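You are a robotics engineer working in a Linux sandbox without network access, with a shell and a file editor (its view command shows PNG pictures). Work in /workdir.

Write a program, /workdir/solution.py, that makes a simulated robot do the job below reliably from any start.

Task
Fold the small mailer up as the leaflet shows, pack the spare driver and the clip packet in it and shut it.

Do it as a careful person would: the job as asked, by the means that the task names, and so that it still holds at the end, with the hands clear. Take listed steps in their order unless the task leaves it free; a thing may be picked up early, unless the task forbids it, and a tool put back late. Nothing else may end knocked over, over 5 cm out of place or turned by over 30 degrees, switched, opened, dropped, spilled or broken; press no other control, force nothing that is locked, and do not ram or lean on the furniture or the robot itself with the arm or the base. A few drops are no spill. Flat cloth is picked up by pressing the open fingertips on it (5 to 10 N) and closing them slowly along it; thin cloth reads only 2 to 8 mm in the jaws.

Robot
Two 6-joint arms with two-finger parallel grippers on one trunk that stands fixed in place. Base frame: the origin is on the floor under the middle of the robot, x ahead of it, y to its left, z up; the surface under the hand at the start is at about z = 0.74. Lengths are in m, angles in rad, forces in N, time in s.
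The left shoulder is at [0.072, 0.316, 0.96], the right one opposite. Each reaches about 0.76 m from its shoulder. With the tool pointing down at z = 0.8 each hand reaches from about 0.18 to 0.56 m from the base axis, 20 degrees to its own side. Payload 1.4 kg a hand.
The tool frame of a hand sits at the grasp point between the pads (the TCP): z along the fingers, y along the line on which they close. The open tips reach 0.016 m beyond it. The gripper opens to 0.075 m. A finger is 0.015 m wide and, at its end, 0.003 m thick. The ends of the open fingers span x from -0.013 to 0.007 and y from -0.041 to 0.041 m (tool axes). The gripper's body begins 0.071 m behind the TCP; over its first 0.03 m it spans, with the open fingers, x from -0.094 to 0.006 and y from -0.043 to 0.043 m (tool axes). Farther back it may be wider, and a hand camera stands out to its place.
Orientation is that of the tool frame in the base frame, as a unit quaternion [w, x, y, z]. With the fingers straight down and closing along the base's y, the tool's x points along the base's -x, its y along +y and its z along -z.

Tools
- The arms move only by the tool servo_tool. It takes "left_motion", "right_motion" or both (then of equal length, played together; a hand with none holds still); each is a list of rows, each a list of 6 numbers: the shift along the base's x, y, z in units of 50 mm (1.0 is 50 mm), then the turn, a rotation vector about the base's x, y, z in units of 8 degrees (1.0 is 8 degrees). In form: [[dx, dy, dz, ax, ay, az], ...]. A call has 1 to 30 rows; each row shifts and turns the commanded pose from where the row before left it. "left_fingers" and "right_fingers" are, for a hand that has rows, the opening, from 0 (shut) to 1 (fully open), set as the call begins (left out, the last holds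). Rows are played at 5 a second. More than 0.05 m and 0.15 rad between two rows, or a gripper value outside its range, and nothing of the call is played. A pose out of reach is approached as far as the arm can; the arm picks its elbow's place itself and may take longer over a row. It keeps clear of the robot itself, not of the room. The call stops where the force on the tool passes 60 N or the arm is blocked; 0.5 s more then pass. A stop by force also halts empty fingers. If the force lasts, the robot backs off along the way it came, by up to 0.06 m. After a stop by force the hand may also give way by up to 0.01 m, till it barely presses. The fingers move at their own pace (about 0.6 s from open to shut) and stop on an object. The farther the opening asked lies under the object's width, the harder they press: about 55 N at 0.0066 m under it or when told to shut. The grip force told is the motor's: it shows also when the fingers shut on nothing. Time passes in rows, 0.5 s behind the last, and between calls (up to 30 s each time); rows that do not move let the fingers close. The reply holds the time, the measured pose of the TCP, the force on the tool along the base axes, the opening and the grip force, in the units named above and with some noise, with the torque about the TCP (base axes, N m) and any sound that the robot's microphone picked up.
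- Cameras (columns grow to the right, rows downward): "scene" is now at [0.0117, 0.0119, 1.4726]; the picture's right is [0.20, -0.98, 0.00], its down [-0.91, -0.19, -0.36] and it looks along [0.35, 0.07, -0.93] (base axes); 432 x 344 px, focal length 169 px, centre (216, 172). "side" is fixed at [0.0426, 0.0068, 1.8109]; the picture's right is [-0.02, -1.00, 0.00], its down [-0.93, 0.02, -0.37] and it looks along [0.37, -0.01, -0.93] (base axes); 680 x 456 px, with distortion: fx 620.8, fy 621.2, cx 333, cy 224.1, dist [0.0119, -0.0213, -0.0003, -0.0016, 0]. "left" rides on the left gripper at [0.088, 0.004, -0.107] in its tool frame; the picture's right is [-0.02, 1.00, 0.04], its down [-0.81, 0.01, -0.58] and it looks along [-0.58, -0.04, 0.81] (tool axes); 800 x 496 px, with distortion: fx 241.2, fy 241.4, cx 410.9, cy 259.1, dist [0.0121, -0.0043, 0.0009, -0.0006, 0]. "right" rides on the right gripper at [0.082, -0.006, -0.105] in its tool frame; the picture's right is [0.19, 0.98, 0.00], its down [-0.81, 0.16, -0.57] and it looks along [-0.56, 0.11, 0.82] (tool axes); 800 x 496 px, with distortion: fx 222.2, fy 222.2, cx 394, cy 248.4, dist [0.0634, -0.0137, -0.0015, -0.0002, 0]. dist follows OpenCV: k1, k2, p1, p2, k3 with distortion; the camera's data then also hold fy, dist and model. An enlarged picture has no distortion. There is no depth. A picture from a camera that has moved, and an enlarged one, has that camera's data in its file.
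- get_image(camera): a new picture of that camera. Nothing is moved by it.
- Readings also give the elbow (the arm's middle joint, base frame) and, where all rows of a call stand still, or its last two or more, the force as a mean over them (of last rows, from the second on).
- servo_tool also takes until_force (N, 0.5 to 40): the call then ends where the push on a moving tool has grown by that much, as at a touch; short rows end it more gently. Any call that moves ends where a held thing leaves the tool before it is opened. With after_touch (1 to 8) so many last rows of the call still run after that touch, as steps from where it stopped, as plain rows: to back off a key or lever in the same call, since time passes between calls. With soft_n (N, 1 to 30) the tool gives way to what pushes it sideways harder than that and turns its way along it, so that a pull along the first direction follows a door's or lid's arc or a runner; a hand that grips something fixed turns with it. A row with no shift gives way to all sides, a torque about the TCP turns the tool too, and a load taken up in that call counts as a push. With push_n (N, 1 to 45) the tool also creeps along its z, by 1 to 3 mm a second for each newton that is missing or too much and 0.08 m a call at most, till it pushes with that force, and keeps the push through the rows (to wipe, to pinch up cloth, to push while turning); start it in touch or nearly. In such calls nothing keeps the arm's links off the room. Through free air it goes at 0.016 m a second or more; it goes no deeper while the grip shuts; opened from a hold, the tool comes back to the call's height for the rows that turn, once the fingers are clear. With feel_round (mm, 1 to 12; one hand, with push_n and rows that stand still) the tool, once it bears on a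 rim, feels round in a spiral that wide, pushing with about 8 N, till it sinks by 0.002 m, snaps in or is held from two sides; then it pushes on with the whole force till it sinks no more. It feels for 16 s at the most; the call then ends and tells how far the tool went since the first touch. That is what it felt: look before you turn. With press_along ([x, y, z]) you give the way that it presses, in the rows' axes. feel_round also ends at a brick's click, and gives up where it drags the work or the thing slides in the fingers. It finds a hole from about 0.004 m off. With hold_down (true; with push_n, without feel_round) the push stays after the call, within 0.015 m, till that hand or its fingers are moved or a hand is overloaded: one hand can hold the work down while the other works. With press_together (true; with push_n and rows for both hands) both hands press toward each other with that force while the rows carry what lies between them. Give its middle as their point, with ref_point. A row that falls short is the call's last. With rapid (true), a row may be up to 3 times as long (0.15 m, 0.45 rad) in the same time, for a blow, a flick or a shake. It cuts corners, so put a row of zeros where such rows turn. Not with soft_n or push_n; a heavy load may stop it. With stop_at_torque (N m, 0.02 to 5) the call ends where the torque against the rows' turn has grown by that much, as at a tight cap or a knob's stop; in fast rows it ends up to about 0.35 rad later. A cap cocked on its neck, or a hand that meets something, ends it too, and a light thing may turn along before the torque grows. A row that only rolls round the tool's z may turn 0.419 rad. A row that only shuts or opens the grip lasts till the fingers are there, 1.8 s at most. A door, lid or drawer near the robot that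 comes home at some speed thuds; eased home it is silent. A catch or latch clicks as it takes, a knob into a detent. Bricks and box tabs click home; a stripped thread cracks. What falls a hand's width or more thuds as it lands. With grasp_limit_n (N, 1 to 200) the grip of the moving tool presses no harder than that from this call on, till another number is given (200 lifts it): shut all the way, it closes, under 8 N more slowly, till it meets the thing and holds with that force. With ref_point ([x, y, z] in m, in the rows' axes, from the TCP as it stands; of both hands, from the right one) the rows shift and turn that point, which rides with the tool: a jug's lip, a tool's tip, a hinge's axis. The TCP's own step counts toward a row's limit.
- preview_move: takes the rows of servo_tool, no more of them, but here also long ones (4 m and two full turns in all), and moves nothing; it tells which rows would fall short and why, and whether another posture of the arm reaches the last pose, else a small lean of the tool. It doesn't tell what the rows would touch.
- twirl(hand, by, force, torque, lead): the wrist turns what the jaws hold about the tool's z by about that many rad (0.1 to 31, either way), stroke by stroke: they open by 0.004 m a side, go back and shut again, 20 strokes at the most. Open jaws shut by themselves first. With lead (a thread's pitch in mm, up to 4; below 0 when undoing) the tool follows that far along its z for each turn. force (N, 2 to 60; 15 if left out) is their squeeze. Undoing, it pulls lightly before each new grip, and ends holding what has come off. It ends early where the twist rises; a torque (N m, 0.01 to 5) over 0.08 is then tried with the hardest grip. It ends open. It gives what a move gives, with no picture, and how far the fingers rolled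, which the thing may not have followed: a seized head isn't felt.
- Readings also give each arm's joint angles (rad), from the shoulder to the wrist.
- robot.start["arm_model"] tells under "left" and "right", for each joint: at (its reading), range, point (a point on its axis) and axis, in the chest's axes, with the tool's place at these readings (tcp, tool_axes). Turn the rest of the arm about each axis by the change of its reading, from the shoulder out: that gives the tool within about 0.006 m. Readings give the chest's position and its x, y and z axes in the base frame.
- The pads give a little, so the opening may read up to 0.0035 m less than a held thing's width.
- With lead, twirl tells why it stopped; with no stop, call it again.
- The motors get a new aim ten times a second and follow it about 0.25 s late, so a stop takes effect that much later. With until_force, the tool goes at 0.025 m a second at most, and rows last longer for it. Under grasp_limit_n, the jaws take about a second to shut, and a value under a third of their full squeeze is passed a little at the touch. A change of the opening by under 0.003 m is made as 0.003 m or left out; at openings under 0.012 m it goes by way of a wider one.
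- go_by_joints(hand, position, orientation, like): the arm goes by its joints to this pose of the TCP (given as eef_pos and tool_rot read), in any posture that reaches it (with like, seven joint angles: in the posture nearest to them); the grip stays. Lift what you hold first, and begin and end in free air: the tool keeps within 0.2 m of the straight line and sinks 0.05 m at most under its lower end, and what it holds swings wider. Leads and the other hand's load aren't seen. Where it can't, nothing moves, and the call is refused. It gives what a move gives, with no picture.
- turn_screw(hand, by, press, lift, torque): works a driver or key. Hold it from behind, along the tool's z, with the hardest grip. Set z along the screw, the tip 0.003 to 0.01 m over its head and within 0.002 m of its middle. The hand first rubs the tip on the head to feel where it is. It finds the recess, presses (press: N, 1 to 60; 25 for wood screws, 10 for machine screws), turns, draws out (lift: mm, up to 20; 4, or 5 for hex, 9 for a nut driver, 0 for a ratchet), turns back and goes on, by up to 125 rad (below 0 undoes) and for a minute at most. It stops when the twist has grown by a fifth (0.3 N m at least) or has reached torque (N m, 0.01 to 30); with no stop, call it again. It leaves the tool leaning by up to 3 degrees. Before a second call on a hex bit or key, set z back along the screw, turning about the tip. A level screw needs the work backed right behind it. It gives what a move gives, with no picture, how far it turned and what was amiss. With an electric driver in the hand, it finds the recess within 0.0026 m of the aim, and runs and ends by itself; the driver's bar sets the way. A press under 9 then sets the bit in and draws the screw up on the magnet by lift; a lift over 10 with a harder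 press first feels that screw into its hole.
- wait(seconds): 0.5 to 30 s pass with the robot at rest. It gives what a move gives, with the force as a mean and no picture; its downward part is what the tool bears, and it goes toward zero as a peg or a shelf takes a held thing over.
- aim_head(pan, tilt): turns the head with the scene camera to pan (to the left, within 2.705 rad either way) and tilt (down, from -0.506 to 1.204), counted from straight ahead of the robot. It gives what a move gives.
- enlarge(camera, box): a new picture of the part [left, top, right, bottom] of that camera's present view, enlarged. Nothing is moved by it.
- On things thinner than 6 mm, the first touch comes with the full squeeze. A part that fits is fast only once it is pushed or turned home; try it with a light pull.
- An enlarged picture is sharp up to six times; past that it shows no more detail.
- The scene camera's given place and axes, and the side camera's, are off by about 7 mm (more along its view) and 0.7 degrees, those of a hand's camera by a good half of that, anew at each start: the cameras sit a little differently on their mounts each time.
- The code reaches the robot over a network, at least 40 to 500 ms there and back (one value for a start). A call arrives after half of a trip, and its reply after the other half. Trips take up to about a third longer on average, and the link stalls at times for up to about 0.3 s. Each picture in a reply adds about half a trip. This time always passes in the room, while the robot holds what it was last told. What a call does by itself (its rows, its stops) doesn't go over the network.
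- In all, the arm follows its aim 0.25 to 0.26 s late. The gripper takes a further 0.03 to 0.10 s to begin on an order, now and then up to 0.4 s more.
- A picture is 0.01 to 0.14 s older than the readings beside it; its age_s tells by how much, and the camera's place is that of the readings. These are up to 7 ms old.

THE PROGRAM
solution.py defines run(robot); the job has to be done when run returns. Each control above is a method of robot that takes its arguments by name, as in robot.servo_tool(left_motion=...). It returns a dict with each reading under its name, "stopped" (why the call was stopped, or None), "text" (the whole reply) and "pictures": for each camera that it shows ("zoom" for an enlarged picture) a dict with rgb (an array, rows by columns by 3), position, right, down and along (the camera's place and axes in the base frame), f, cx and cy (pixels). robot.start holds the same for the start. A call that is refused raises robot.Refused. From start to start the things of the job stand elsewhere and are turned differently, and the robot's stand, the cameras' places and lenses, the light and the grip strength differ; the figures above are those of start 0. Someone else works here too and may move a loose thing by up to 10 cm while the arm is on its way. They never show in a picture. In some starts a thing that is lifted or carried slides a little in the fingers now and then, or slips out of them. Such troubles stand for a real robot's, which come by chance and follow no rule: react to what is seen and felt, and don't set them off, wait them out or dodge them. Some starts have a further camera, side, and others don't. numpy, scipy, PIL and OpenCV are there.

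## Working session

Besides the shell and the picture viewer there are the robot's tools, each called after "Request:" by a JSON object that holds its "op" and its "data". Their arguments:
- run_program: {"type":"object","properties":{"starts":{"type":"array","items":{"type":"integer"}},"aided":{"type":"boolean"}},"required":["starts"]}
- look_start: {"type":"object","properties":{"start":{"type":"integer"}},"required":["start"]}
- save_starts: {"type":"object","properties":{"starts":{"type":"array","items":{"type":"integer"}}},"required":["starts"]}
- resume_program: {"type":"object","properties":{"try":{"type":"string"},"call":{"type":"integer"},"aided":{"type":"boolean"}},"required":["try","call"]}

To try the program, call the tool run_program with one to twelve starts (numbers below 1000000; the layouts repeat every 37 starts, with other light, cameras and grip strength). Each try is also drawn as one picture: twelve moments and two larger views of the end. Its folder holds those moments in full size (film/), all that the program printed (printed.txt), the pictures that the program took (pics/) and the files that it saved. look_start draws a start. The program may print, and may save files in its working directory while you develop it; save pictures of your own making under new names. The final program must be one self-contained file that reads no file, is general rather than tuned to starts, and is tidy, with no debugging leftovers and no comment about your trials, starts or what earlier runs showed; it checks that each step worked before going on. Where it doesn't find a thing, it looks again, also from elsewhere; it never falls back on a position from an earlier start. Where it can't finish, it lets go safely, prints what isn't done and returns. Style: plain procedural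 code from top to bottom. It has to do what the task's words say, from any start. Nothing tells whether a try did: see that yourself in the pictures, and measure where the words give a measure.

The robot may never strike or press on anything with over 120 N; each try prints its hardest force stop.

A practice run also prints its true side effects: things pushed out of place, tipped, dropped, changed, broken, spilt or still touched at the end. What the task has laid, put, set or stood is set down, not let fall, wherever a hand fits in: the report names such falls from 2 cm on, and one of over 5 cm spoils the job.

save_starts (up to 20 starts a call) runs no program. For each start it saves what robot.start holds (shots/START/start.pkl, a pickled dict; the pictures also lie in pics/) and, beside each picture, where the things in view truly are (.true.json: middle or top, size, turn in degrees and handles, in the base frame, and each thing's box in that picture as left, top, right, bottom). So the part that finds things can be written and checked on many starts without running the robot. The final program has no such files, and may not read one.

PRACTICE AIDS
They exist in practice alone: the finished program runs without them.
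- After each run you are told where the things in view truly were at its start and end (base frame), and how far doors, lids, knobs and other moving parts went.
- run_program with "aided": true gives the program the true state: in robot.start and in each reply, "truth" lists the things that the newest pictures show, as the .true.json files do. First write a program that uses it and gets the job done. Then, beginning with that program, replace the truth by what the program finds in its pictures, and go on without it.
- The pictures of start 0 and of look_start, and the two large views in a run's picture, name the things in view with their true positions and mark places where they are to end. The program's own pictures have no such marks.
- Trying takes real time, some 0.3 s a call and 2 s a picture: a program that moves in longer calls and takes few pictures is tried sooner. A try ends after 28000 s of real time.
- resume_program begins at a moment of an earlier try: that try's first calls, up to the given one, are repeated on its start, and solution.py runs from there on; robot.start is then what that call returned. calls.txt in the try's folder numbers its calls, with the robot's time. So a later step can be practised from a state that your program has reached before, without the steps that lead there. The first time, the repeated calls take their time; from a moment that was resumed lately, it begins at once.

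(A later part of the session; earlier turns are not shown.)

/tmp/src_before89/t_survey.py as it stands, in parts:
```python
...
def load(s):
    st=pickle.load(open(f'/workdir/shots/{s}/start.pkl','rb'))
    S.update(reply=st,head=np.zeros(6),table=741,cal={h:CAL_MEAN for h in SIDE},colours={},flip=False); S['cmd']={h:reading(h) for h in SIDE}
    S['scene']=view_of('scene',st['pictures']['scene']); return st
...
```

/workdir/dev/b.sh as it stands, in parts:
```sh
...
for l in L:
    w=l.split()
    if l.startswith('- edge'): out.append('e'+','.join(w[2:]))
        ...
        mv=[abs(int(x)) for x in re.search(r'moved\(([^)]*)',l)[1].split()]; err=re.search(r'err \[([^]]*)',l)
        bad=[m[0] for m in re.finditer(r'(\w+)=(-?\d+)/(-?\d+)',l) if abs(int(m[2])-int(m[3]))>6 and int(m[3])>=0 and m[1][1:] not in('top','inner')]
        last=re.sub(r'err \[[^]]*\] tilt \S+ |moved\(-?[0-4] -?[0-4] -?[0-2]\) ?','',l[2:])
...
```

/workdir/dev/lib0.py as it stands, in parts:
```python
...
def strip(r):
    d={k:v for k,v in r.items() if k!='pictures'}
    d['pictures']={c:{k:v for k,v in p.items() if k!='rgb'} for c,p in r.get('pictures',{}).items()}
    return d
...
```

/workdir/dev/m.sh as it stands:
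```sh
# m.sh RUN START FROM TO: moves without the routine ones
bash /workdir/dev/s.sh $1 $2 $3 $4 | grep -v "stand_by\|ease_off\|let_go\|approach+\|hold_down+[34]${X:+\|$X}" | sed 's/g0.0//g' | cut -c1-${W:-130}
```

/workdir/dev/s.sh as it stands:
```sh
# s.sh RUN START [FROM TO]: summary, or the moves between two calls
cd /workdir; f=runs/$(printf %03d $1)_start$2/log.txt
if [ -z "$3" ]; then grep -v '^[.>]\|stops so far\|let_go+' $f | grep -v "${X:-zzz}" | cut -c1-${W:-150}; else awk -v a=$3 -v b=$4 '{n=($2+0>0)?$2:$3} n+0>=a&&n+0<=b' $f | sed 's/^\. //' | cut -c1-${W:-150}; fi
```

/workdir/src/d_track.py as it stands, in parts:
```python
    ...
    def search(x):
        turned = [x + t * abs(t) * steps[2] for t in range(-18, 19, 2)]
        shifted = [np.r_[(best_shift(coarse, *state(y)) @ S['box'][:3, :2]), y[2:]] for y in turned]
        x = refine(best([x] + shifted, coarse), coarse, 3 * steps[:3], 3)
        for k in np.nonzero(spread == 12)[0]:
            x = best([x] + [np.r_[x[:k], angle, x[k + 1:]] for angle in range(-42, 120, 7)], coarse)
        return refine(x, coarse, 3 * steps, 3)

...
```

Request:
{"op": "run_program", "data": {"starts": [3,69,9,1,22,37], "aided": true}}

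```text
start 3: the program ran to its end; ended at 1361 s after 592 calls; force stops 0; side effects: none; picture: runs/089_start3/film.png
truly, at the start (base frame, m): small mailer middle [0.515, -0.053, 0.74], turned 86.0 degrees; spare driver middle [0.337, -0.386, 0.747], turned -141.0 degrees; small mailer inside top [0.511, -0.052, 0.741], turned 86.0 degrees; clip packet middle [0.39, 0.242, 0.746], turned -104.0 degrees; small mailer left lid wing middle [0.349, -0.139, 0.74], turned to 0.0 degrees (shut 90.0, open 0.0); small mailer right lid wing middle [0.363, 0.057, 0.74], turned to 0.0 degrees (shut 90.0, open 0.0); small mailer tuck flap middle [0.281, -0.036, 0.74], turned to -0.0 degrees (shut 90.0, open 0.0); small mailer left back ear middle [0.428, -0.154, 0.74], turned to 0.0 degrees (shut 90.0, open 0.0); small mailer lid middle [0.356, -0.041, 0.74], turned to -0.0 degrees (shut 90.0, open 0.0); small mailer left wall top middle [0.504, -0.202, 0.74], turned to -0.0 degrees (shut 90.0, open 0.0); small mailer left inner wall middle [0.502, -0.234, 0.74], turned to -0.0 degrees (shut 90.0, open 0.0); small mailer left outer wall middle [0.507, -0.17, 0.74], turned to -0.0 degrees (shut 90.0, open 0.0); small mailer right back ear middle [0.444, 0.06, 0.74], turned to 0.0 degrees (shut 90.0, open 0.0); small mailer back wall middle [0.435, -0.047, 0.74], turned to -0.0 degrees (shut 90.0, open 0.0); small mailer left front ear middle [0.586, -0.166, 0.74], turned to -0.0 degrees (shut 90.0, open 0.0); small mailer right outer wall middle [0.524, 0.065, 0.74], turned to -0.0 degrees (shut 90.0, open 0.0)
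truly, at the end (base frame, m): small mailer middle [0.428, 0.007, 0.74], turned -91.0 degrees; spare driver middle [0.442, 0.009, 0.75], turned -89.0 degrees; clip packet middle [0.441, 0.002, 0.766], turned 90.0 degrees; small mailer left wall top middle [0.43, 0.092, 0.798], turned to 90.1 degrees (shut 90.0, open 0.0); small mailer left front ear middle [0.401, 0.092, 0.768], turned to 89.4 degrees (shut 90.0, open 0.0); small mailer right wall top middle [0.426, -0.079, 0.798], turned to 91.7 degrees (shut 90.0, open 0.0); small mailer left outer wall middle [0.43, 0.095, 0.769], turned to 89.5 degrees (shut 90.0, open 0.0); small mailer left inner wall middle [0.43, 0.088, 0.77], turned to 89.2 degrees (shut 90.0, open 0.0); small mailer left lid wing middle [0.431, 0.084, 0.774], turned to 89.0 degrees (shut 90.0, open 0.0); small mailer right front ear middle [0.396, -0.078, 0.768], turned to 89.4 degrees (shut 90.0, open 0.0); small mailer right outer wall middle [0.426, -0.082, 0.769], turned to 89.5 degrees (shut 90.0, open 0.0); small mailer left back ear middle [0.459, 0.091, 0.767], turned to 89.5 degrees (shut 90.0, open 0.0); small mailer right inner wall middle [0.426, -0.075, 0.769], turned to 87.5 degrees (shut 90.0, open 0.0); small mailer right lid wing middle [0.427, -0.069, 0.774], turned to 95.0 degrees (shut 90.0, open 0.0); small mailer right back ear middle [0.454, -0.079, 0.767], turned to 89.5 degrees (shut 90.0, open 0.0); small mailer lid middle [0.428, 0.007, 0.795], turned to 91.4 degrees (shut 90.0, open 0.0)
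truly, parts that move: small mailer left lid wing turns from 90 (shut) to 0 (open) degrees: 0 at the start, 0 to 172 on the way, 89 at the end; small mailer right lid wing turns from 90 (shut) to 0 (open) degrees: 0 at the start, -1.3 to 172 on the way, 95 at the end; small mailer tuck flap turns from 90 (shut) to 0 (open) degrees: -0 at the start, -0 to 115.4 on the way, 88.1 at the end; small mailer left back ear turns from 90 (shut) to 0 (open) degrees: 0 at the start, -22.2 to 145.6 on the way, 89.5 at the end; small mailer lid turns from 90 (shut) to 0 (open) degrees: -0 at the start, -1.3 to 91.4 on the way, 91.4 at the end; small mailer left wall top turns from 90 (shut) to 0 (open) degrees: -0 at the start, -0 to 99.1 on the way, 90.1 at the end; small mailer left inner wall turns from 90 (shut) to 0 (open) degrees: -0 at the start, -0.3 to 103.6 on the way, 89.2 at the end; small mailer left outer wall turns from 90 (shut) to 0 (open) degrees: -0 at the start, -0.1 to 90.4 on the way, 89.5 at the end

start 69: the program ran to its end; ended at 1181 s after 584 calls; force stops 0; side effects: none; picture: runs/089_start69/film.png
truly, at the start (base frame, m): small mailer middle [0.373, -0.055, 0.74], turned -32.0 degrees; spare driver middle [0.244, 0.314, 0.748], turned 162.0 degrees; small mailer inside top [0.375, -0.051, 0.742], turned -32.0 degrees; clip packet middle [0.496, -0.361, 0.747], turned -90.0 degrees; small mailer left inner wall middle [0.22, 0.042, 0.74], turned to -0.0 degrees (shut 90.0, open 0.0); small mailer left wall top middle [0.247, 0.025, 0.74], turned to -0.0 degrees (shut 90.0, open 0.0); small mailer left back ear middle [0.325, 0.069, 0.74], turned to 0.0 degrees (shut 90.0, open 0.0); small mailer left outer wall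 middle [0.274, 0.008, 0.74], turned to -0.0 degrees (shut 90.0, open 0.0); small mailer left lid wing middle [0.376, 0.133, 0.74], turned to 0.0 degrees (shut 90.0, open 0.0); small mailer left front ear middle [0.24, -0.064, 0.74], turned to -0.0 degrees (shut 90.0, open 0.0); small mailer back wall middle [0.416, 0.013, 0.74], turned to -0.0 degrees (shut 90.0, open 0.0); small mailer lid middle [0.458, 0.08, 0.74], turned to -0.0 degrees (shut 90.0, open 0.0); small mailer front wall middle [0.33, -0.123, 0.74], turned to 0.0 degrees (shut 90.0, open 0.0); small mailer tuck flap middle [0.499, 0.143, 0.74], turned to -0.0 degrees (shut 90.0, open 0.0); small mailer right back ear middle [0.506, -0.046, 0.74], turned to 0.0 degrees (shut 90.0, open 0.0); small mailer right lid wing middle [0.541, 0.028, 0.74], turned to 0.0 degrees (shut 90.0, open 0.0)
truly, at the end (base frame, m): small mailer middle [0.423, 0.002, 0.74], turned -89.0 degrees; spare driver middle [0.438, 0.002, 0.751], turned -88.0 degrees; small mailer inside top [0.427, 0.002, 0.742], turned -89.0 degrees; clip packet middle [0.438, 0.004, 0.769], turned 91.0 degrees; small mailer left wall top middle [0.421, 0.087, 0.799], turned to 84.2 degrees (shut 90.0, open 0.0); small mailer right wall top middle [0.424, -0.083, 0.799], turned to 84.1 degrees (shut 90.0, open 0.0); small mailer right front ear middle [0.395, -0.084, 0.768], turned to 89.4 degrees (shut 90.0, open 0.0); small mailer left front ear middle [0.392, 0.086, 0.768], turned to 89.4 degrees (shut 90.0, open 0.0); small mailer right outer wall middle [0.424, -0.087, 0.769], turned to 89.5 degrees (shut 90.0, open 0.0); small mailer left outer wall middle [0.421, 0.09, 0.769], turned to 89.5 degrees (shut 90.0, open 0.0); small mailer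 right inner wall middle [0.424, -0.08, 0.771], turned to 95.1 degrees (shut 90.0, open 0.0); small mailer left inner wall middle [0.421, 0.083, 0.771], turned to 95.0 degrees (shut 90.0, open 0.0); small mailer left lid wing middle [0.423, 0.079, 0.775], turned to 89.0 degrees (shut 90.0, open 0.0); small mailer right lid wing middle [0.425, -0.075, 0.775], turned to 90.3 degrees (shut 90.0, open 0.0); small mailer left back ear middle [0.45, 0.087, 0.767], turned to 89.5 degrees (shut 90.0, open 0.0); small mailer right back ear middle [0.453, -0.083, 0.767], turned to 89.5 degrees (shut 90.0, open 0.0)
truly, parts that move: small mailer left inner wall turns from 90 (shut) to 0 (open) degrees: -0 at the start, -0.4 to 110.6 on the way, 95 at the end; small mailer left wall top turns from 90 (shut) to 0 (open) degrees: -0 at the start, -0 to 98.8 on the way, 84.2 at the end; small mailer left back ear turns from 90 (shut) to 0 (open) degrees: 0 at the start, -55 to 147.5 on the way, 89.5 at the end; small mailer left outer wall turns from 90 (shut) to 0 (open) degrees: -0 at the start, -0.1 to 90.4 on the way, 89.5 at the end; small mailer left lid wing turns from 90 (shut) to 0 (open) degrees: 0 at the start, -3.3 to 172 on the way, 89 at the end; small mailer left front ear turns from 90 (shut) to 0 (open) degrees: -0 at the start, -55.5 to 153.7 on the way, 89.4 at the end; small mailer back wall turns from 90 (shut) to 0 (open) degrees: -0 at the start, -0 to 156.1 on the way, 91.2 at the end; small mailer lid turns from 90 (shut) to 0 (open) degrees: -0 at the start, -4.4 to 91.5 on the way, 91.5 at the end

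start 9: the program ran to its end; ended at 1182 s after 597 calls; force stops 0; side effects: none; picture: runs/089_start9/film.png
truly, at the start (base frame, m): small mailer middle [0.406, -0.111, 0.748], turned -132.0 degrees; spare driver middle [0.494, 0.174, 0.756], turned 178.0 degrees; small mailer inside top [0.409, -0.114, 0.75], turned -132.0 degrees; clip packet middle [0.29, -0.359, 0.755], turned 121.0 degrees; small mailer right back ear middle [0.393, -0.244, 0.748], turned to 0.0 degrees (shut 90.0, open 0.0); small mailer right wall top middle [0.306, -0.223, 0.748], turned to -0.0 degrees (shut 90.0, open 0.0); small mailer right inner wall middle [0.285, -0.246, 0.748], turned to -0.0 degrees (shut 90.0, open 0.0); small mailer right outer wall middle [0.328, -0.199, 0.748], turned to -0.0 degrees (shut 90.0, open 0.0); small mailer right lid wing middle [0.46, -0.291, 0.748], turned to 0.0 degrees (shut 90.0, open 0.0); small mailer right front ear middle [0.275, -0.139, 0.748], turned to -0.0 degrees (shut 90.0, open 0.0); small mailer back wall middle [0.466, -0.165, 0.748], turned to -0.0 degrees (shut 90.0, open 0.0); small mailer lid middle [0.525, -0.217, 0.748], turned to -0.0 degrees (shut 90.0, open 0.0); small mailer front wall middle [0.346, -0.058, 0.748], turned to 0.0 degrees (shut 90.0, open 0.0); small mailer tuck flap middle [0.581, -0.268, 0.748], turned to -0.0 degrees (shut 90.0, open 0.0); small mailer left back ear middle [0.536, -0.084, 0.748], turned to 0.0 degrees (shut 90.0, open 0.0); small mailer left lid wing middle [0.59, -0.145, 0.748], turned to 0.0 degrees (shut 90.0, open 0.0)
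truly, at the end (base frame, m): small mailer middle [0.424, 0.004, 0.748], turned -90.0 degrees; spare driver middle [0.441, -0.001, 0.759], turned -92.0 degrees; small mailer inside top [0.428, 0.004, 0.75], turned -90.0 degrees; clip packet middle [0.439, 0.005, 0.775], turned -90.0 degrees; small mailer left wall top middle [0.424, 0.09, 0.807], turned to 82.2 degrees (shut 90.0, open 0.0); small mailer right wall top middle [0.424, -0.081, 0.807], turned to 85.3 degrees (shut 90.0, open 0.0); small mailer left front ear middle [0.395, 0.09, 0.776], turned to 89.4 degrees (shut 90.0, open 0.0); small mailer left outer wall middle [0.424, 0.093, 0.778], turned to 89.6 degrees (shut 90.0, open 0.0); small mailer right front ear middle [0.394, -0.081, 0.776], turned to 89.4 degrees (shut 90.0, open 0.0); small mailer left inner wall middle [0.424, 0.086, 0.779], turned to 97.0 degrees (shut 90.0, open 0.0); small mailer right outer wall middle [0.424, -0.084, 0.778], turned to 89.5 degrees (shut 90.0, open 0.0); small mailer left lid wing middle [0.425, 0.082, 0.783], turned to 89.0 degrees (shut 90.0, open 0.0); small mailer right inner wall middle [0.424, -0.077, 0.779], turned to 93.9 degrees (shut 90.0, open 0.0); small mailer left back ear middle [0.452, 0.089, 0.776], turned to 89.5 degrees (shut 90.0, open 0.0); small mailer right lid wing middle [0.425, -0.07, 0.783], turned to 96.3 degrees (shut 90.0, open 0.0); small mailer right back ear middle [0.452, -0.081, 0.776], turned to 89.5 degrees (shut 90.0, open 0.0)
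truly, parts that move: small mailer right back ear turns from 90 (shut) to 0 (open) degrees: 0 at the start, -68 to 138.1 on the way, 89.5 at the end; small mailer right wall top turns from 90 (shut) to 0 (open) degrees: -0 at the start, -0 to 98.8 on the way, 85.3 at the end; small mailer right inner wall turns from 90 (shut) to 0 (open) degrees: -0 at the start, -0 to 110.9 on the way, 93.9 at the end; small mailer right outer wall turns from 90 (shut) to 0 (open) degrees: -0 at the start, -0.1 to 90.4 on the way, 89.5 at the end; small mailer right lid wing turns from 90 (shut) to 0 (open) degrees: 0 at the start, -0.8 to 172 on the way, 96.3 at the end; small mailer right front ear turns from 90 (shut) to 0 (open) degrees: -0 at the start, -54.9 to 155.8 on the way, 89.4 at the end; small mailer back wall turns from 90 (shut) to 0 (open) degrees: -0 at the start, -0 to 159.9 on the way, 91.3 at the end; small mailer lid turns from 90 (shut) to 0 (open) degrees: -0 at the start, -9.6 to 91.4 on the way, 91.3 at the end

start 1: the program ran to its end; ended at 1357 s after 579 calls; force stops 0; side effects: none; picture: runs/089_start1/film.png
truly, at the start (base frame, m): small mailer middle [0.487, -0.094, 0.75], turned 32.0 degrees; spare driver middle [0.335, 0.222, 0.758], turned 110.0 degrees; small mailer inside top [0.485, -0.091, 0.751], turned 32.0 degrees; clip packet middle [0.334, -0.402, 0.756], turned -163.0 degrees; small mailer left lid wing middle [0.32, -0.009, 0.75], turned to 0.0 degrees (shut 90.0, open 0.0); small mailer left inner wall middle [0.332, -0.189, 0.75], turned to -0.0 degrees (shut 90.0, open 0.0); small mailer tuck flap middle [0.364, 0.106, 0.75], turned to -0.0 degrees (shut 90.0, open 0.0); small mailer left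 back ear middle [0.354, -0.083, 0.75], turned to 0.0 degrees (shut 90.0, open 0.0); small mailer lid middle [0.404, 0.042, 0.75], turned to -0.0 degrees (shut 90.0, open 0.0); small mailer left wall top middle [0.359, -0.173, 0.75], turned to -0.0 degrees (shut 90.0, open 0.0); small mailer left outer wall middle [0.387, -0.156, 0.75], turned to -0.0 degrees (shut 90.0, open 0.0); small mailer back wall middle [0.445, -0.025, 0.75], turned to -0.0 degrees (shut 90.0, open 0.0); small mailer left front ear middle [0.437, -0.218, 0.75], turned to -0.0 degrees (shut 90.0, open 0.0); small mailer right lid wing middle [0.487, 0.093, 0.75], turned to 0.0 degrees (shut 90.0, open 0.0); small mailer right back ear middle [0.537, 0.029, 0.75], turned to 0.0 degrees (shut 90.0, open 0.0); small mailer front wall middle [0.529, -0.163, 0.75], turned to 0.0 degrees (shut 90.0, open 0.0)
truly, at the end (base frame, m): small mailer middle [0.417, 0.006, 0.75], turned -93.0 degrees; spare driver middle [0.429, 0.003, 0.761], turned -94.0 degrees; small mailer inside top [0.421, 0.005, 0.751], turned -93.0 degrees; clip packet middle [0.428, 0.007, 0.778], turned -92.0 degrees; small mailer left wall top middle [0.421, 0.091, 0.808], turned to 84.1 degrees (shut 90.0, open 0.0); small mailer right wall top middle [0.414, -0.08, 0.808], turned to 84.6 degrees (shut 90.0, open 0.0); small mailer left front ear middle [0.392, 0.092, 0.778], turned to 89.4 degrees (shut 90.0, open 0.0); small mailer right front ear middle [0.384, -0.078, 0.778], turned to 89.4 degrees (shut 90.0, open 0.0); small mailer left outer wall middle [0.422, 0.094, 0.779], turned to 89.5 degrees (shut 90.0, open 0.0); small mailer right outer wall middle [0.413, -0.083, 0.779], turned to 89.5 degrees (shut 90.0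, open 0.0); small mailer left inner wall middle [0.421, 0.087, 0.781], turned to 95.1 degrees (shut 90.0, open 0.0); small mailer right inner wall middle [0.414, -0.076, 0.78], turned to 94.7 degrees (shut 90.0, open 0.0); small mailer left lid wing middle [0.422, 0.083, 0.785], turned to 89.0 degrees (shut 90.0, open 0.0); small mailer right lid wing middle [0.415, -0.07, 0.785], turned to 94.4 degrees (shut 90.0, open 0.0); small mailer right back ear middle [0.442, -0.081, 0.777], turned to 89.5 degrees (shut 90.0, open 0.0); small mailer left back ear middle [0.45, 0.089, 0.777], turned to 89.5 degrees (shut 90.0, open 0.0)
truly, parts that move: small mailer left lid wing turns from 90 (shut) to 0 (open) degrees: 0 at the start, -3.6 to 172 on the way, 89 at the end; small mailer left inner wall turns from 90 (shut) to 0 (open) degrees: -0 at the start, -0 to 110.3 on the way, 95.1 at the end; small mailer tuck flap turns from 90 (shut) to 0 (open) degrees: -0 at the start, -0 to 113.3 on the way, 88.1 at the end; small mailer left back ear turns from 90 (shut) to 0 (open) degrees: 0 at the start, -70.7 to 149.1 on the way, 89.5 at the end; small mailer lid turns from 90 (shut) to 0 (open) degrees: -0 at the start, -9.1 to 91.5 on the way, 91.5 at the end; small mailer left wall top turns from 90 (shut) to 0 (open) degrees: -0 at the start, -0 to 98.7 on the way, 84.1 at the end; small mailer left outer wall turns from 90 (shut) to 0 (open) degrees: -0 at the start, -0.1 to 90.4 on the way, 89.5 at the end; small mailer back wall turns from 90 (shut) to 0 (open) degrees: -0 at the start, -0 to 160.2 on the way, 91.2 at the end

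start 22: the program ran to its end; ended at 1305 s after 666 calls; force stops 0; side effects: none; picture: runs/089_start22/film.png
truly, at the start (base frame, m): small mailer middle [0.309, 0.252, 0.735], turned -129.0 degrees; spare driver middle [0.242, 0.45, 0.742], turned -38.0 degrees; small mailer inside top [0.312, 0.25, 0.736], turned -129.0 degrees; clip packet middle [0.574, -0.064, 0.74], turned 6.0 degrees; small mailer front wall middle [0.247, 0.303, 0.735], turned to 0.0 degrees (shut 90.0, open 0.0); small mailer left front ear middle [0.315, 0.385, 0.735], turned to -0.0 degrees (shut 90.0, open 0.0); small mailer right front ear middle [0.18, 0.218, 0.735], turned to -0.0 degrees (shut 90.0, open 0.0); small mailer left outer wall middle [0.383, 0.344, 0.735], turned to -0.0 degrees (shut 90.0, open 0.0); small mailer right outer wall middle [0.235, 0.161, 0.735], turned to -0.0 degrees (shut 90.0, open 0.0); small mailer left wall top middle [0.403, 0.369, 0.735], turned to -0.0 degrees (shut 90.0, open 0.0); small mailer back wall middle [0.372, 0.202, 0.735], turned to -0.0 degrees (shut 90.0, open 0.0); small mailer right wall top middle [0.215, 0.136, 0.735], turned to -0.0 degrees (shut 90.0, open 0.0); small mailer left back ear middle [0.438, 0.286, 0.735], turned to 0.0 degrees (shut 90.0, open 0.0); small mailer left inner wall middle [0.423, 0.393, 0.735], turned to -0.0 degrees (shut 90.0, open 0.0); small mailer right back ear middle [0.303, 0.119, 0.735], turned to 0.0 degrees (shut 90.0, open 0.0); small mailer right inner wall middle [0.195, 0.111, 0.735], turned to -0.0 degrees (shut 90.0, open 0.0)
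truly, at the end (base frame, m): small mailer middle [0.306, 0.023, 0.735], turned -84.0 degrees; spare driver middle [0.325, 0.021, 0.745], turned -83.0 degrees; small mailer inside top [0.31, 0.023, 0.736], turned -84.0 degrees; clip packet middle [0.324, 0.025, 0.761], turned 97.0 degrees; small mailer left wall top middle [0.297, 0.108, 0.793], turned to 83.5 degrees (shut 90.0, open 0.0); small mailer left back ear middle [0.325, 0.11, 0.762], turned to 89.5 degrees (shut 90.0, open 0.0); small mailer left outer wall middle [0.297, 0.111, 0.764], turned to 89.6 degrees (shut 90.0, open 0.0); small mailer left inner wall middle [0.298, 0.104, 0.765], turned to 95.8 degrees (shut 90.0, open 0.0); small mailer left lid wing middle [0.299, 0.1, 0.769], turned to 89.0 degrees (shut 90.0, open 0.0); small mailer left front ear middle [0.268, 0.105, 0.763], turned to 89.4 degrees (shut 90.0, open 0.0); small mailer right wall top middle [0.315, -0.062, 0.793], turned to 86.4 degrees (shut 90.0, open 0.0); small mailer right outer wall middle [0.315, -0.065, 0.764], turned to 89.5 degrees (shut 90.0, open 0.0); small mailer right front ear middle [0.285, -0.065, 0.763], turned to 89.4 degrees (shut 90.0, open 0.0); small mailer right inner wall middle [0.314, -0.058, 0.765], turned to 92.8 degrees (shut 90.0, open 0.0); small mailer right back ear middle [0.343, -0.059, 0.762], turned to 89.5 degrees (shut 90.0, open 0.0); small mailer right lid wing middle [0.314, -0.049, 0.77], turned to 103.1 degrees (shut 90.0, open 0.0)
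truly, parts that move: small mailer front wall turns from 90 (shut) to 0 (open) degrees: 0 at the start, -0.1 to 153.7 on the way, 89.1 at the end; small mailer left front ear turns from 90 (shut) to 0 (open) degrees: -0 at the start, -50.3 to 155.7 on the way, 89.4 at the end; small mailer right front ear turns from 90 (shut) to 0 (open) degrees: -0 at the start, -54.8 to 154 on the way, 89.4 at the end; small mailer left outer wall turns from 90 (shut) to 0 (open) degrees: -0 at the start, -0.1 to 90.4 on the way, 89.6 at the end; small mailer right outer wall turns from 90 (shut) to 0 (open) degrees: -0 at the start, -0.1 to 90.4 on the way, 89.5 at the end; small mailer left wall top turns from 90 (shut) to 0 (open) degrees: -0 at the start, -0 to 99 on the way, 83.5 at the end; small mailer back wall turns from 90 (shut) to 0 (open) degrees: -0 at the start, -0 to 160.1 on the way, 91.3 at the end; small mailer right wall top turns from 90 (shut) to 0 (open) degrees: -0 at the start, -0 to 97.8 on the way, 86.4 at the end

start 37: the program ran to its end; ended at 1292 s after 580 calls; force stops 0; side effects: none; picture: runs/089_start37/film.png
truly, at the start (base frame, m): small mailer middle [0.383, 0.188, 0.741], turned 150.0 degrees; spare driver middle [0.456, -0.223, 0.748], turned -79.0 degrees; small mailer inside top [0.381, 0.185, 0.743], turned 150.0 degrees; clip packet middle [0.469, 0.362, 0.749], turned 50.0 degrees; small mailer right front ear middle [0.331, 0.311, 0.741], turned to -0.0 degrees (shut 90.0, open 0.0); small mailer right inner wall middle [0.227, 0.28, 0.741], turned to -0.0 degrees (shut 90.0, open 0.0); small mailer right wall top middle [0.254, 0.264, 0.741], turned to -0.0 degrees (shut 90.0, open 0.0); small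 mailer right outer wall middle [0.282, 0.248, 0.741], turned to -0.0 degrees (shut 90.0, open 0.0); small mailer tuck flap middle [0.264, -0.014, 0.741], turned to -0.0 degrees (shut 90.0, open 0.0); small mailer front wall middle [0.424, 0.257, 0.741], turned to 0.0 degrees (shut 90.0, open 0.0)
truly, at the end (base frame, m): small mailer middle [0.424, 0.004, 0.741], turned -87.0 degrees; spare driver middle [0.441, 0.007, 0.751], turned -84.0 degrees; small mailer inside top [0.428, 0.005, 0.743], turned -87.0 degrees; clip packet middle [0.439, -0.001, 0.769], turned -87.0 degrees; small mailer left wall top middle [0.42, 0.089, 0.8], turned to 88.4 degrees (shut 90.0, open 0.0); small mailer right wall top middle [0.429, -0.081, 0.8], turned to 84.1 degrees (shut 90.0, open 0.0); small mailer right front ear middle [0.4, -0.082, 0.769], turned to 89.4 degrees (shut 90.0, open 0.0); small mailer left front ear middle [0.39, 0.088, 0.769], turned to 89.4 degrees (shut 90.0, open 0.0); small mailer left outer wall middle [0.419, 0.093, 0.771], turned to 89.5 degrees (shut 90.0, open 0.0); small mailer right outer wall middle [0.429, -0.084, 0.771], turned to 89.5 degrees (shut 90.0, open 0.0); small mailer left inner wall middle [0.42, 0.086, 0.772], turned to 90.9 degrees (shut 90.0, open 0.0); small mailer left lid wing middle [0.421, 0.082, 0.776], turned to 89.0 degrees (shut 90.0, open 0.0); small mailer right inner wall middle [0.429, -0.077, 0.772], turned to 95.1 degrees (shut 90.0, open 0.0); small mailer right lid wing middle [0.43, -0.072, 0.776], turned to 90.8 degrees (shut 90.0, open 0.0); small mailer left back ear middle [0.448, 0.091, 0.769], turned to 89.5 degrees (shut 90.0, open 0.0); small mailer right back ear middle [0.457, -0.079, 0.769], turned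 to 89.5 degrees (shut 90.0, open 0.0)
truly, parts that move: small mailer right front ear turns from 90 (shut) to 0 (open) degrees: -0 at the start, -54.7 to 155 on the way, 89.4 at the end; small mailer right inner wall turns from 90 (shut) to 0 (open) degrees: -0 at the start, -0 to 114.4 on the way, 95.1 at the end; small mailer right wall top turns from 90 (shut) to 0 (open) degrees: -0 at the start, -0 to 98.5 on the way, 84.1 at the end; small mailer right outer wall turns from 90 (shut) to 0 (open) degrees: -0 at the start, -0.1 to 90.5 on the way, 89.5 at the end; small mailer tuck flap turns from 90 (shut) to 0 (open) degrees: -0 at the start, -0 to 113.8 on the way, 88.1 at the end; small mailer front wall turns from 90 (shut) to 0 (open) degrees: 0 at the start, 0 to 153.7 on the way, 89.2 at the end; small mailer right back ear turns from 90 (shut) to 0 (open) degrees: 0 at the start, -62.3 to 151.2 on the way, 89.5 at the end; small mailer back wall turns from 90 (shut) to 0 (open) degrees: -0 at the start, -0 to 158.3 on the way, 91.2 at the end
```

```bash
cd /workdir; sed -i "s/ and m\[1\]\[1:\] not in('top','inner')\]/ and m[1][1:] not in('top','inner','wing','uck')]/; s/    w=l.split()$/    l=re.sub(r' [LR](top=81|inner=98)\\\\S*','',l); w=l.split()/" dev/b.sh; bash dev/b.sh 89 3 69 9 1 22 37 | cut -c1-700; cut -c1-110 /tmp/reg_f.txt; for s in 3 1 22; do n=$(grep -m1 "tuck_in+18" runs/089_start$s/log.txt | cut -d' ' -f2); echo "[$s]"; bash dev/m.sh 89 $s $((n+4)) $((n+14)) | grep -v "+2[3]" | cut -c5-110; done
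```

```text
[3] 4 strokes; e222,0.15|592 tuck_in lid=92 tuck=88 Lwing=90 Rwing=90/95 # end 592 t=1360 real 1440 cpu 104
[69] 2 strokes; e202,0.00|CUT 416 <lambda> a finger has come down on the spare driver|584 tuck_in lid=91 tuck=88 Lwing=90 # end 584 t=1181 real 1306 cpu 101
[9] 3 strokes; e210,0.16|AGAIN(307 fold_ears back=73 Rfe=91 Rbe=77)|597 tuck_in lid=92 tuck=88 Lwing=89 Rwing=90/96 # end 597 t=1182 real 1323 cpu 105
[1] 3 strokes; e224,0.04|579 tuck_in lid=92 tuck=88 Rwing=90/94 # end 579 t=1356 real 1461 cpu 102
[22] 4 strokes; e218,-0.15|600 tuck_in moved(-6 -47 3) tuck=71 views 3|AGAIN(tuck_in)|634 tuck_in moved(-3 -48 3) Rwing=104 views 3|AGAIN(tuck_in)|656 tuck_in+35 left hand out of reach, |CUT 656 tuck_in a pose is out of reach|666 tuck_in moved(-17 -15 -0) lid=91 tuck=88 Rwing=89/103| # end 666 t=1305 real 1491 cpu 129
[37] 3 strokes; e244,-0.16|580 tuck_in lid=92 tuck=88 Lwing=90 # end 580 t=1291 real 1386 cpu 104
13 088_start3 roll_side [ 1.1 -0.7 -0.4] 0.05 back=91/86 lid=-8/0 Router=90/29
16 088_start3 roll_side [-0.6  0.3 -0.2] 0.05 Louter=90/27
21 088_start3 square_wing [ 0.   1.1 -0.1] 0.07 tuck=60/69 Lwing=91/104
22 088_start3 square_wing [-0.1  1.1 -0.2] 0.06 tuck=59/69
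23 088_start3 tuck_in [ 0.1  1.2 -0.2] 0.07 tuck=59/69
28 088_start13 fold_front_wall [-0.1  0.3  0.1] 0.02 front=17/13
38 088_start13 roll_side [ 1.1  0.9 -0.1] 0.04 Router=90/29
41 088_start13 roll_side [-0.5  0.8 -0.4] 0.05 Louter=90/28
46 088_start13 square_wing [ 0.4  0.6 -0.3] 0.05 Lwing=96/104
47 088_start13 square_wing [0.1 0.8 0. ] 0.05 tuck=61/68
55 088_start41 start_front_wall [-0.2  0.5  0.1] 0.02 Rbe=3/-37
56 088_start41 fold_front_wall [-0.2  0.5  0.1] 0.01 Rbe=0/-37
58 088_start41 start_side [-0.4  0.1  0.1] 0.02 Rbe=-3/-37
59 088_start41 start_side [-0.1  0.3  0.1] 0.02 Rbe=-11/-37
65 088_start41 roll_side [ 0.6  0.2 -0. ] 0.04 Router=90/29
68 088_start41 roll_side [-1.1  0.3 -0.2] 0.05 Louter=90/29
78 088_start41 tuck_in [-0.2 -0.5 -0. ] 0.04 tuck=60/88
92 088_start69 roll_side [ 0.9  1.3 -0.1] 0.04 Router=90/29
95 088_start69 roll_side [ 0.   1.9 -0.5] 0.05 Louter=90/28
103 088_start69 tuck_in [0.6 0.4 0.1] 0.03 tuck=63/55
90 rms [0.4 0.8 0.2] mis [0.9 1.5 5.5 7.4] t 5.0
2 088_start3 fold_back_wall [0.2 0.6 0. ] 0.01 Rbe=-28/-8
21 088_start3 square_wing [-0.1  1.1 -0.2] 0.07 tuck=60/69 Lwing=92/103
22 088_start3 square_wing [-0.   1.2 -0.2] 0.07 tuck=59/69
23 088_start3 tuck_in [-0.3  0.6 -0.2] 0.03 tuck=85/94
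45 088_start42 square_wing [ 0.3  0.9 -0.1] 0.06 Lwing=95/103
74 088_start69 tuck_in [0.7 0.5 0.1] 0.03 tuck=63/55
78 rms [0.4 0.7 0.2] mis [1.  1.4 5.9 9.5] t 5.0
[3]
tuck_in+20 l(-12 -25 110)e(-2 3 2)F(-1 -3 3)g75.1 tuck=112
XT 580 tuck_in+25 stopped in row 14 (left hand): the held thing left the tool; the commanded pose is now t
tuck_in+25 l(-13 -13 83)e(-3 2 2)F(-0 -1 2)g33.7 box(-1 2 -0 0) Lwing=88 Rwing=95 tuck=102 lid=71
tuck_in+34 l(-10 -17 76)e(0 -1 -2)F(-1 -1 1)g38.8 box(-1 2 -0 0) lid=75
tuck_in+34 l(-11 -14 75)e(-1 2 -4)F(-0 -2 2)g50.0 box(-1 2 -0 0)
tuck_in+34 l(-12 -16 71)e(-2 -0 -8)F(1 2 1)g74.8 tuck=99 lid=79
tuck_in+35 l(-10 -17 58)e(-0 2 -1)F(0 1 12)g75.1 tuck=88 lid=91
[1]
tuck_in+20 l(-12 -23 115)e(-2 5 6)F(-0 -2 4)g75.0 tuck=113
XT 566 tuck_in+25 stopped in row 13 (left hand): the held thing left the tool; the commanded pose is now t
tuck_in+25 l(-13 -15 85)e(-3 0 4)F(-1 -3 4)g33.8 tuck=102 lid=70 Rwing=94
tuck_in+32 l(-13 -16 79)e(-3 -1 -2)F(0 -1 3)g33.7 tuck=100 lid=76
tuck_in+34 l(-13 -16 76)e(-3 -0 -3)F(-2 -2 2)g38.8
tuck_in+34 l(-12 -16 74)e(-2 0 -5)F(-0 -1 2)g49.8 lid=78
tuck_in+34 l(-14 -13 71)e(-4 3 -7)F(-1 2 1)g75.0
[22]
tuck_in+20 l(-9 -23 111)e(1 5 2)F(-2 -3 2)g74.7 lid=27 tuck=116
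tuck_in+25 l(-11 18 111)e(-1 34 30)F(-0 3 3)g43.7 box(-0 -3 1 0) lid=27 tuck=128
tuck_in+32 l(-11 18 111)e(-1 33 30)F(0 4 5)g43.4 box(-0 -3 1 0)
tuck_in+32 l(-11 16 110)e(-1 32 29)F(-2 2 7)g43.1 box(-0 -3 1 0)
tuck_in+32 l(-11 15 109)e(-1 30 28)F(-1 2 8)g43.1 box(-0 -3 1 0)
tuck_in+32 l(-11 13 107)e(-1 28 26)F(-3 -0 9)g43.1 box(-0 -3 1 0)
tuck_in+34 l(-11 25 113)e(-1 41 35)F(-5 0 7)g43.1 box(-0 -3 1 0) lid=22
```

```bash
cd /workdir && n=$(grep -m1 "> .* square_wing" runs/089_start22/log.txt | cut -d' ' -f2); bash dev/m.sh 89 22 $n 658 | grep -E "wing=|tuck_in\+(20|34|35|38)|^=" | sed -E 's/ [LR](top|inner)=\S+//g' | cut -c3-125 | awk 'NR<24 || NR>32'; python3 - <<'E'
import pickle,glob
for d in sorted(glob.glob('/workdir/runs/089*')):
    st,D=pickle.load(open(d+'/stage12.pkl','rb')); print(d[-7:],[D['A'][k] for k in('lid','tuck','left wing','right wing','left top','right top')])
E
```

```text
541 fold_wings moved(-1 3 -0) lid=24 Lwing=105 Rwing=104
8 square_wing+9 r(71 -5 84)e(-0 -1 -2)F(-0 0 -1) Rwing=82
554 square_wing moved(-1 -0 0) Rwing=85
1 square_wing+9 l(-72 -5 83)e(-1 -2 -3)F(-0 -0 -1) Lwing=82
2 square_wing+10 l(-81 -78 128)e(-0 0 -0)F(-0 1 -1) Lwing=84
567 square_wing moved(-0 0 0) Lwing=85
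4 tuck_in+20 l(-13 -23 146)e(-3 -1 -2)F(-2 -2 0)g74.7
5 tuck_in+20 l(-13 -20 136)e(-3 7 2)F(-1 1 3)g74.7 tuck=91
6 tuck_in+20 l(-11 -18 126)e(-1 11 6)F(1 1 4)g74.7 tuck=109
7 tuck_in+20 l(-9 -23 111)e(1 5 2)F(-2 -3 2)g74.7 lid=27 tuck=116
7 tuck_in+34 l(-11 25 113)e(-1 41 35)F(-5 0 7)g43.1 box(-0 -3 1 0) lid=22
8 tuck_in+34 l(-11 28 110)e(-1 44 32)F(-3 -0 7)g51.2 box(-0 -3 1 0) lid=19 tuck=111
9 tuck_in+34 l(-10 24 104)e(0 40 25)F(-1 4 6)g75.0 box(-0 -3 1 0) lid=26 tuck=76
0 tuck_in+35 l(-5 34 90)e(5 53 32)F(-0 5 11)g75.0 box(-0 -3 1 0)
5 tuck_in+38 l(-14 -20 158)e(-4 -1 -4)F(-0 -1 -0)g75.0 box(-6 -47 3 0) lid=25 tuck=72
600 tuck_in moved(-6 -47 3) tuck=71 views 3
7 tuck_in+20 l(-13 -22 144)e(-3 0 -1)F(-0 -1 1)g75.0
8 tuck_in+20 l(-12 -20 133)e(-2 7 1)F(-0 1 2)g75.0 tuck=95
9 tuck_in+20 l(-10 -19 122)e(-0 10 3)F(-0 1 4)g75.0 tuck=112
0 tuck_in+20 l(-10 -24 108)e(-0 4 -0)F(1 1 1)g75.0 lid=27 tuck=117
1 tuck_in+34 l(-12 24 115)e(-2 40 36)F(-7 1 10)g45.0 box(-1 -4 2 0) lid=21 tuck=124
2 tuck_in+34 l(-10 30 113)e(0 46 34)F(-6 2 8)g51.2 box(-1 -4 2 0) lid=16 tuck=106
3 tuck_in+34 l(-8 25 106)e(2 41 27)F(-2 5 8)g75.0 box(-1 -4 2 0) lid=25 tuck=76
4 tuck_in+34 l(-8 -13 80)e(2 3 1)F(-0 0 1)g50.2
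5 tuck_in+34 l(-11 -10 78)e(-1 6 -1)F(1 2 1)g75.0
TEXT 656 tuck_in+35 left hand out of reach, approached as far as the arm can: row 9 (row 9: the arm would meet the robot's 
6 tuck_in+35 l(-14 -16 55)e(-4 3 -3)F(0 2 7)g75.0 lid=91 tuck=88
_start1 [27.9, 65.6, 87.3, 89.5, 84.1, 83.3]
start22 [25.2, 67.7, 84.0, 87.9, 82.9, 84.9]
_start3 [28.1, 67.3, 84.0, 88.7, 90.1, 91.6]
start37 [29.2, 66.4, 84.0, 88.4, 88.4, 83.9]
start69 [27.6, 66.2, 84.4, 87.7, 84.2, 84.0]
_start9 [27.9, 65.3, 84.5, 96.3, 82.2, 83.3]
```

```bash
cd /workdir && grep -h -B14 -A8 "^! CUT.*lambda" runs/089_start69/log.txt runs/088_start13/log.txt | grep -E "^- item|CUT|take\+" | cut -c1-110;  bash dev/m.sh 89 22 640 650 | grep -E "wing=|lid=" | cut -c1-110; grep -h "^= " runs/08[6789]_*/log.txt | python3 -c "
import sys,re
for l in sys.stdin:
    m=[abs(int(x)) for x in re.search(r'moved\(([^)]*)',l)[1].split()]
    if (max(m[:2])>15 or m[2]>8) and 'tuck_in' not in l: print(l[:50].strip())
" | head -20
```

```text
- item 412 spare driver scene (280 364 90) err(-4 -2 -1 0)
. 413 take+3 l(-370 -134 74)e(0 1 1)F(0 -0 0)g74.9
- item 414 spare driver left (280 363 90) err(-3 -3 -1 0)
. 415 take+9 l(-369 -132 26)e(-0 2 2)F(-1 -0 0)g74.9
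. 416 take+11 l(-369 -131 16)e(-1 5 20)F(-1 -6 22)g74.5
! CUT 416 <lambda> a finger has come down on the spare driver
- item 30 spare driver scene (565 225 124) err(-7 0 -1 0)
- item 32 clip packet scene (335 -395 53) err(-9 4 0 0)
. 35 take+3 l(-117 439 74)e(-1 3 -0)F(-4 -2 -0)g75.0 box(8 2 0 0)
- item 36 spare driver left (564 227 124) err(-8 2 -1 0)
. 37 take+9 l(-111 438 24)e(-0 4 -1)F(7 3 -1)g75.0 box(8 2 0 0)
. 38 take+11 l(-113 433 -2)e(-2 2 -2)F(0 1 1)g75.0 box(8 2 0 0)
! TEXT 42 take+16 stopped in row 3 (left hand): the held thing left the tool; the commanded pose is now the me
. 43 take+16 l(-112 431 28)e(-2 0 -2)F(8 3 -0)g0.0 box(8 2 0 0)
! CUT 43 <lambda> the jaws are empty
642 tuck_in+20 l(-13 -29 128)e(-3 -1 -2)F(1 2 0)g75.0 lid=32 tuck=90
643 tuck_in+20 l(-14 -25 118)e(-4 4 -0)F(-2 -4 2)g75.0 lid=34 tuck=104
644 tuck_in+20 l(-10 -23 111)e(-0 5 3)F(1 0 2)g75.0 lid=36 tuck=116
650 tuck_in+25 l(-8 -11 88)e(2 4 6)F(-1 -3 4)g32.9 Lwing=88 lid=68 tuck=108
= 631 fold_wings moved(32 -41 -28) lid=31 tuck=64/
= 237 fold_front_wall moved(-1 20 14) front=36/34
```

```bash
cd /workdir && grep -E "^- item.*driver" runs/089_start69/log.txt | cut -c1-80; grep -E "^- item.*driver" runs/088_start69/log.txt | tail -4 | cut -c1-80; sed -n '1,/^def slide_blank/p' src/e_items.py | head -205
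```

```text
- item 30 spare driver scene (241 312 162) err(-3 -2 -0 0)
- item 36 spare driver left (240 313 162) err(-4 -1 -0 0)
- item 49 spare driver scene (281 364 90) err(-2 -2 -1 0)
- item 412 spare driver scene (280 364 90) err(-4 -2 -1 0)
- item 414 spare driver left (280 363 90) err(-3 -3 -1 0)
- item 428 spare driver scene (310 406 90) err(-4 -4 -1 0)
- item 430 spare driver left (313 405 90) err(-2 -5 -1 0)
- item 446 spare driver scene (433 -10 90) err(-6 -5 -2 0)
- item 49 spare driver scene (279 363 90) err(-3 -3 -1 0)
- item 412 spare driver scene (279 363 90) err(-3 -3 -1 0)
- item 414 spare driver left (278 362 90) err(-4 -4 -1 0)
- item 430 spare driver scene (438 -19 88) err(-7 -5 -1 0)


# ---------------------------------------------------------------- the driver and the packet

DRIVER, PACKET = 'spare driver', 'clip packet'
SIZES = {DRIVER: (76, 36, 18), PACKET: (70, 45, 16)}  # roughly, and without the driver's blue terminals
UPRIGHT_GRIPS = [at([0, 0, -CARD], camera) for camera in (0, 180)]


def working_place(yaw):
    """Where the mailer is folded: lid to one side for the first two walls, then lid away from the robot."""
    a, b = S['edge']
    return frame([np.clip(a + 75 + 60 * abs(b), 410, 458), -70 * cos(yaw), S['table']], rz=yaw)


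def tints(view, points):
    """The colours at these points, as logarithms of their ratios to the table's colour."""
    return np.log((colours_at(view, points) + 4) / (S['colours'][view['camera']][0] + 4))


def spot_item(name, view, area):
    """Look for an item in a part of a picture. Notes its pose and tells whether it was found."""
    height, cell = SIZES[name][2], 1.5
    top, foot = (tints(view, map_points(area, cell, z - CARD)) for z in (height, 3))
    if name == PACKET:
        mask = np.all([morph(t[..., 1] - t[..., 2] > .8, cv2.MORPH_CLOSE, 5) for t in (top, foot)], 0)
    else:
        light, grey = np.clip(128 + 100 * top.mean(2), 0, 255), np.ptp(top, axis=2) < .3
        ground = np.where(grey & (light > 80), light, np.median(np.r_[128, light[grey & (light > 80)]]))
        mask = morph(grey & (light - 19 > cv2.medianBlur(ground.astype(np.uint8), 81)), cv2.MORPH_CLOSE, 7)
    found = []
    for contour in cv2.findContours(morph(mask, cv2.MORPH_OPEN, 7), cv2.RETR_EXTERNAL, cv2.CHAIN_APPROX_NONE)[0]:
        middle, sides, yaw = cv2.minAreaRect((contour[:, 0, ::-1] * cell + [area[0], area[2]]).astype(np.float32))
        item = frame([*middle, S['table']], rz=yaw + 90 * (sides[0] < sides[1]))
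        misfit = abs(np.log((np.sort(sides)[::-1] + cell) / SIZES[name][:2])).max()
        ends = tints(view, apply(item, [[(s * (max(sides) / 2 + d), 0, 7) for d in range(1, 12)] for s in (-1, 1)]))
        if misfit < .35 and (name == PACKET or np.mean(ends[..., 2] - ends[..., 0] > .3) > .15):
            found.append((misfit, item))
    if found:
        S['items'][name] = min(found, key=lambda one: one[0])[1]
    return bool(found)


def around(item):
    x, y, _ = item[:3, 3]
    return x - 160, x + 160, y - 160, y + 160


def find_item(name):
    """Look for an item where it was last seen, then all over the table, then with the hands' cameras."""
    near = S['edge'][0]
    areas = [(near - 80, near + 440, y - 260, y + 260) for y in (-390, 390, 0)]
    areas = [around(S['items'][name])] + areas if name in S['items'] else areas
    stand_by(WIDE, 180)
    for area in areas:
        corners = [(x, y, S['table']) for x, y in product(area[:2], area[2:])]
        if spot_item(name, close_up(corners, 0), area):
            return
    for place in ((330, 340, 170), (330, 520, 220), (450, 250, 260)):
        stand_by(place)
        if any(spot_item(name, photo(h), (near - 80, near + 440, -650, 650)) for h in SIDE):
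            return
    raise RuntimeError(f'the {name} was not found')


def hovering(way):
    return pose([-40 * way[0, 2], -40 * way[1, 2], 75]) @ way


def fits(h, way):
    """Whether a hand can take a pose and rise from it, with room to spare toward the robot's body."""
    parts = apply(way, [(85, 0, -115), (-70, 40, -85), (-70, -40, -85), (-44, 0, -166)])
    room = norm(np.maximum(abs(parts) - [150, 400, 850], 0), axis=1).min()
    return room > 55 and all(margin(h, T) > .06 for T in (way, pose([10, 0, 35]) @ way, hovering(way)))


def handy_grip(item):
    """The hand and the upright grip with which an item is best taken for packing, or None."""
    h = L if item[1, 3] > 0 else R
    grip = max(UPRIGHT_GRIPS, key=lambda grip: margin(h, item @ grip))
    return (h, grip) if fits(h, item @ grip) else None


def take(h, name, grip):
    """Look at an item from just above, and close the jaws on it."""
    before = S['items'][name]
    go({h: swing_to(h, hovering(before @ grip))}, {h: 75}, grip=200, step=40, still=2)
    seen = spot_item(name, photo(h), around(before))
    change = inv(before) @ S['items'][name]
    if not seen or norm(change[:3, 3]) > 35 or abs(change[1, 0]) > .3:
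        raise InterruptedError(f'the {name} has been moved')
    way = S['items'][name] @ frame(rz=180 * (change[0, 0] < 0)) @ grip
    go({h: raised(way, 25)}, still=1)
    way = pose(shortfall(h, raised(way, 25))) @ way
    go({h: [way, pressed(way, 2)]}, step=10, still=1)
    height = -shortfall(h, way)[2]
    if height > 10:
        raise InterruptedError(f'a finger has come down on the {name}')
    close_jaws(h, raised(way, height + 2), 12)
    carry(h, raised(way, 30), 12)


def carry(h, path, step=25):
    go({h: path}, step=step)
    if gap(h) < 12:
        raise InterruptedError('the jaws are empty')


def put_down(h, way, above):
    """Lower the held item until it bears, open just enough and draw the fingers out."""
    carry(h, [drawn(way, 20), pressed(way, 1.5)], 10)
    go({h: way}, {h: gap(h) + 7}, grip=200, still=3)
    go({h: [drawn(way, 20), above]}, step=14)


def needed_room():
    """The cells of the table's map that the blank and the hands will sweep over."""
    points = map_points()
    needed = (abs(points[..., 1]) < 300) & (points[..., 0] < working_place(0)[0, 3] + 280)
    if not S['folds']['back']:
        shift = turning_place() - apply(S['box'], MIDDLE)
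        needed |= np.any([footprint(pose(t * shift) @ S['box']) for t in np.linspace(0, 1, 12)], 0)
    return needed


def distance_from(cells):
    return GRID * cv2.distanceTransform(1 - cells.astype(np.uint8), cv2.DIST_L2, 5)


def is_parked(name):
    x, y, _ = S['items'][name][:3, 3]
    room = sample(distance_from(needed_room()), np.array([[y - AREA[2], x - AREA[0]]]) / GRID)
    return room[0] > 45 and handy_grip(S['items'][name]) is not None


def parking_spots(name):
    """For each hand, the best poses in which an item would be out of the way and handy."""
    points = map_points()
    room = distance_from(needed_room())
    table = distance_from(1 - morph(table_mask(colours_at(photo('scene'), points)), cv2.MORPH_CLOSE, 21))
    free = (room > 56) & (table > 35) & (behind_edge(points) > 55) & (behind_edge(points) < 330)
    for other, item in S['items'].items():
        free &= (other == name) | (norm(points - item[:3, 3], axis=2) > 115)
    cost = norm(points - S['items'][name][:3, 3], axis=2) - 3 * np.minimum([room, table, behind_edge(points)], 75).sum(0)
    spots = {}
    for h, s in SIDE.items():
        near = (free & (np.hypot(points[..., 0] - 60, points[..., 1] - 300 * s) < 480) & (points[..., 1] * s > 0))[::5, ::3]
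        best = points[::5, ::3][near][cost[::5, ::3][near].argsort()[:60]]
        poses = (frame(p, rz=yaw) for p, yaw in product(best, range(0, 360, 30)))
        spots[h] = [T for T in poses if handy_grip(pose([12, 0, 0]) @ T) and handy_grip(pose([-12, 0, 0]) @ T)]
    return spots


def park(name):
    """Move an item to where it is out of the way and handy, with the plainest grip that reaches both places."""
    item, spots = S['items'][name], parking_spots(name)
    options = product((0, -12, 12), (0, -10, 10, -20, 20), range(-50, 51, 10), (0, -7, 7, -14, 14))
    for along, skew, lean, tilt in sorted(options, key=lambda option: np.abs(option) @ [2, 2, 1, 4]):
        for h, camera in product(SIDE, (0, 180)):
            grip = at([along, 0, 25 * sin(abs(tilt)) + 6 * sin(abs(lean)) - CARD], camera + skew, lean, tilt)
            spot = next((T for T in spots[h] if fits(h, T @ grip)), None) if fits(h, item @ grip) else None
            if spot is not None:
                take(h, name, grip)
                carry(h, swing_to(h, raised(spot @ grip, 30)))
                S['items'][name] = spot
                put_down(h, spot @ grip, hovering(spot @ grip))
                return
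    raise RuntimeError(f'the {name} is out of reach')


def pack(name):
    """Lay an item along the back of the box, the packet on the driver. The hand tilts to get past the lid."""
    h, grip = handy_grip(S['items'][name])
    S['flip'] = h == R
    take(h, name, grip)
    half = (gap(h) + 1) / 2
    height, tilt = (CARD, 23) if name == DRIVER else (SIZES[DRIVER][2], 16)
    way = frame([0, 22 - half, height], rx=tilt) @ at([0, half, 0], 180)
    over = at([0, -12, 100], 180, -5, -22)
    carry(h, swing_to(h, placed(pose([-230, -10, 0]) @ over)))
    carry(h, placed(over))
    S['items'][name] = S['box'] @ pose([0, 22, 0])
    put_down(h, pose(shortfall(h, placed(over)) * [1, 1, 0]) @ placed(way), placed(over))
    act(L, pose([-150, -10, 20]) @ over)


def is_packed(name):
    x, y, _ = apply(inv(S['box']), S['items'][name][:3, 3])
    return abs(x) < 66 and abs(y) < 42


# ---------------------------------------------------------------- bringing the blank to its place

# Pairs of places on the blank's outline between which two fingertips can hold it: x, y and the outward bearing.
CLASPS = [[(0, -103, 270), (0, 263, 90)], [(0, -103, 270), (-80, 209, 145)], [(0, -103, 270), (80, 209, 35)],
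          [(137, -58, 315), (-80, 209, 145)], [(-137, -58, 225), (80, 209, 35)],
          [(137, -58, 315), (-137, 58, 135)], [(-137, -58, 225), (137, 58, 45)]]


def turning_place():
    return np.array([np.interp(S['edge'][0], [180, 250, 380], [395, 445, 505]), 0, S['table']])


def clasp_blank(poses):
    """How the hands can hold the blank by its edges while it goes through these poses: for each hand, the
```

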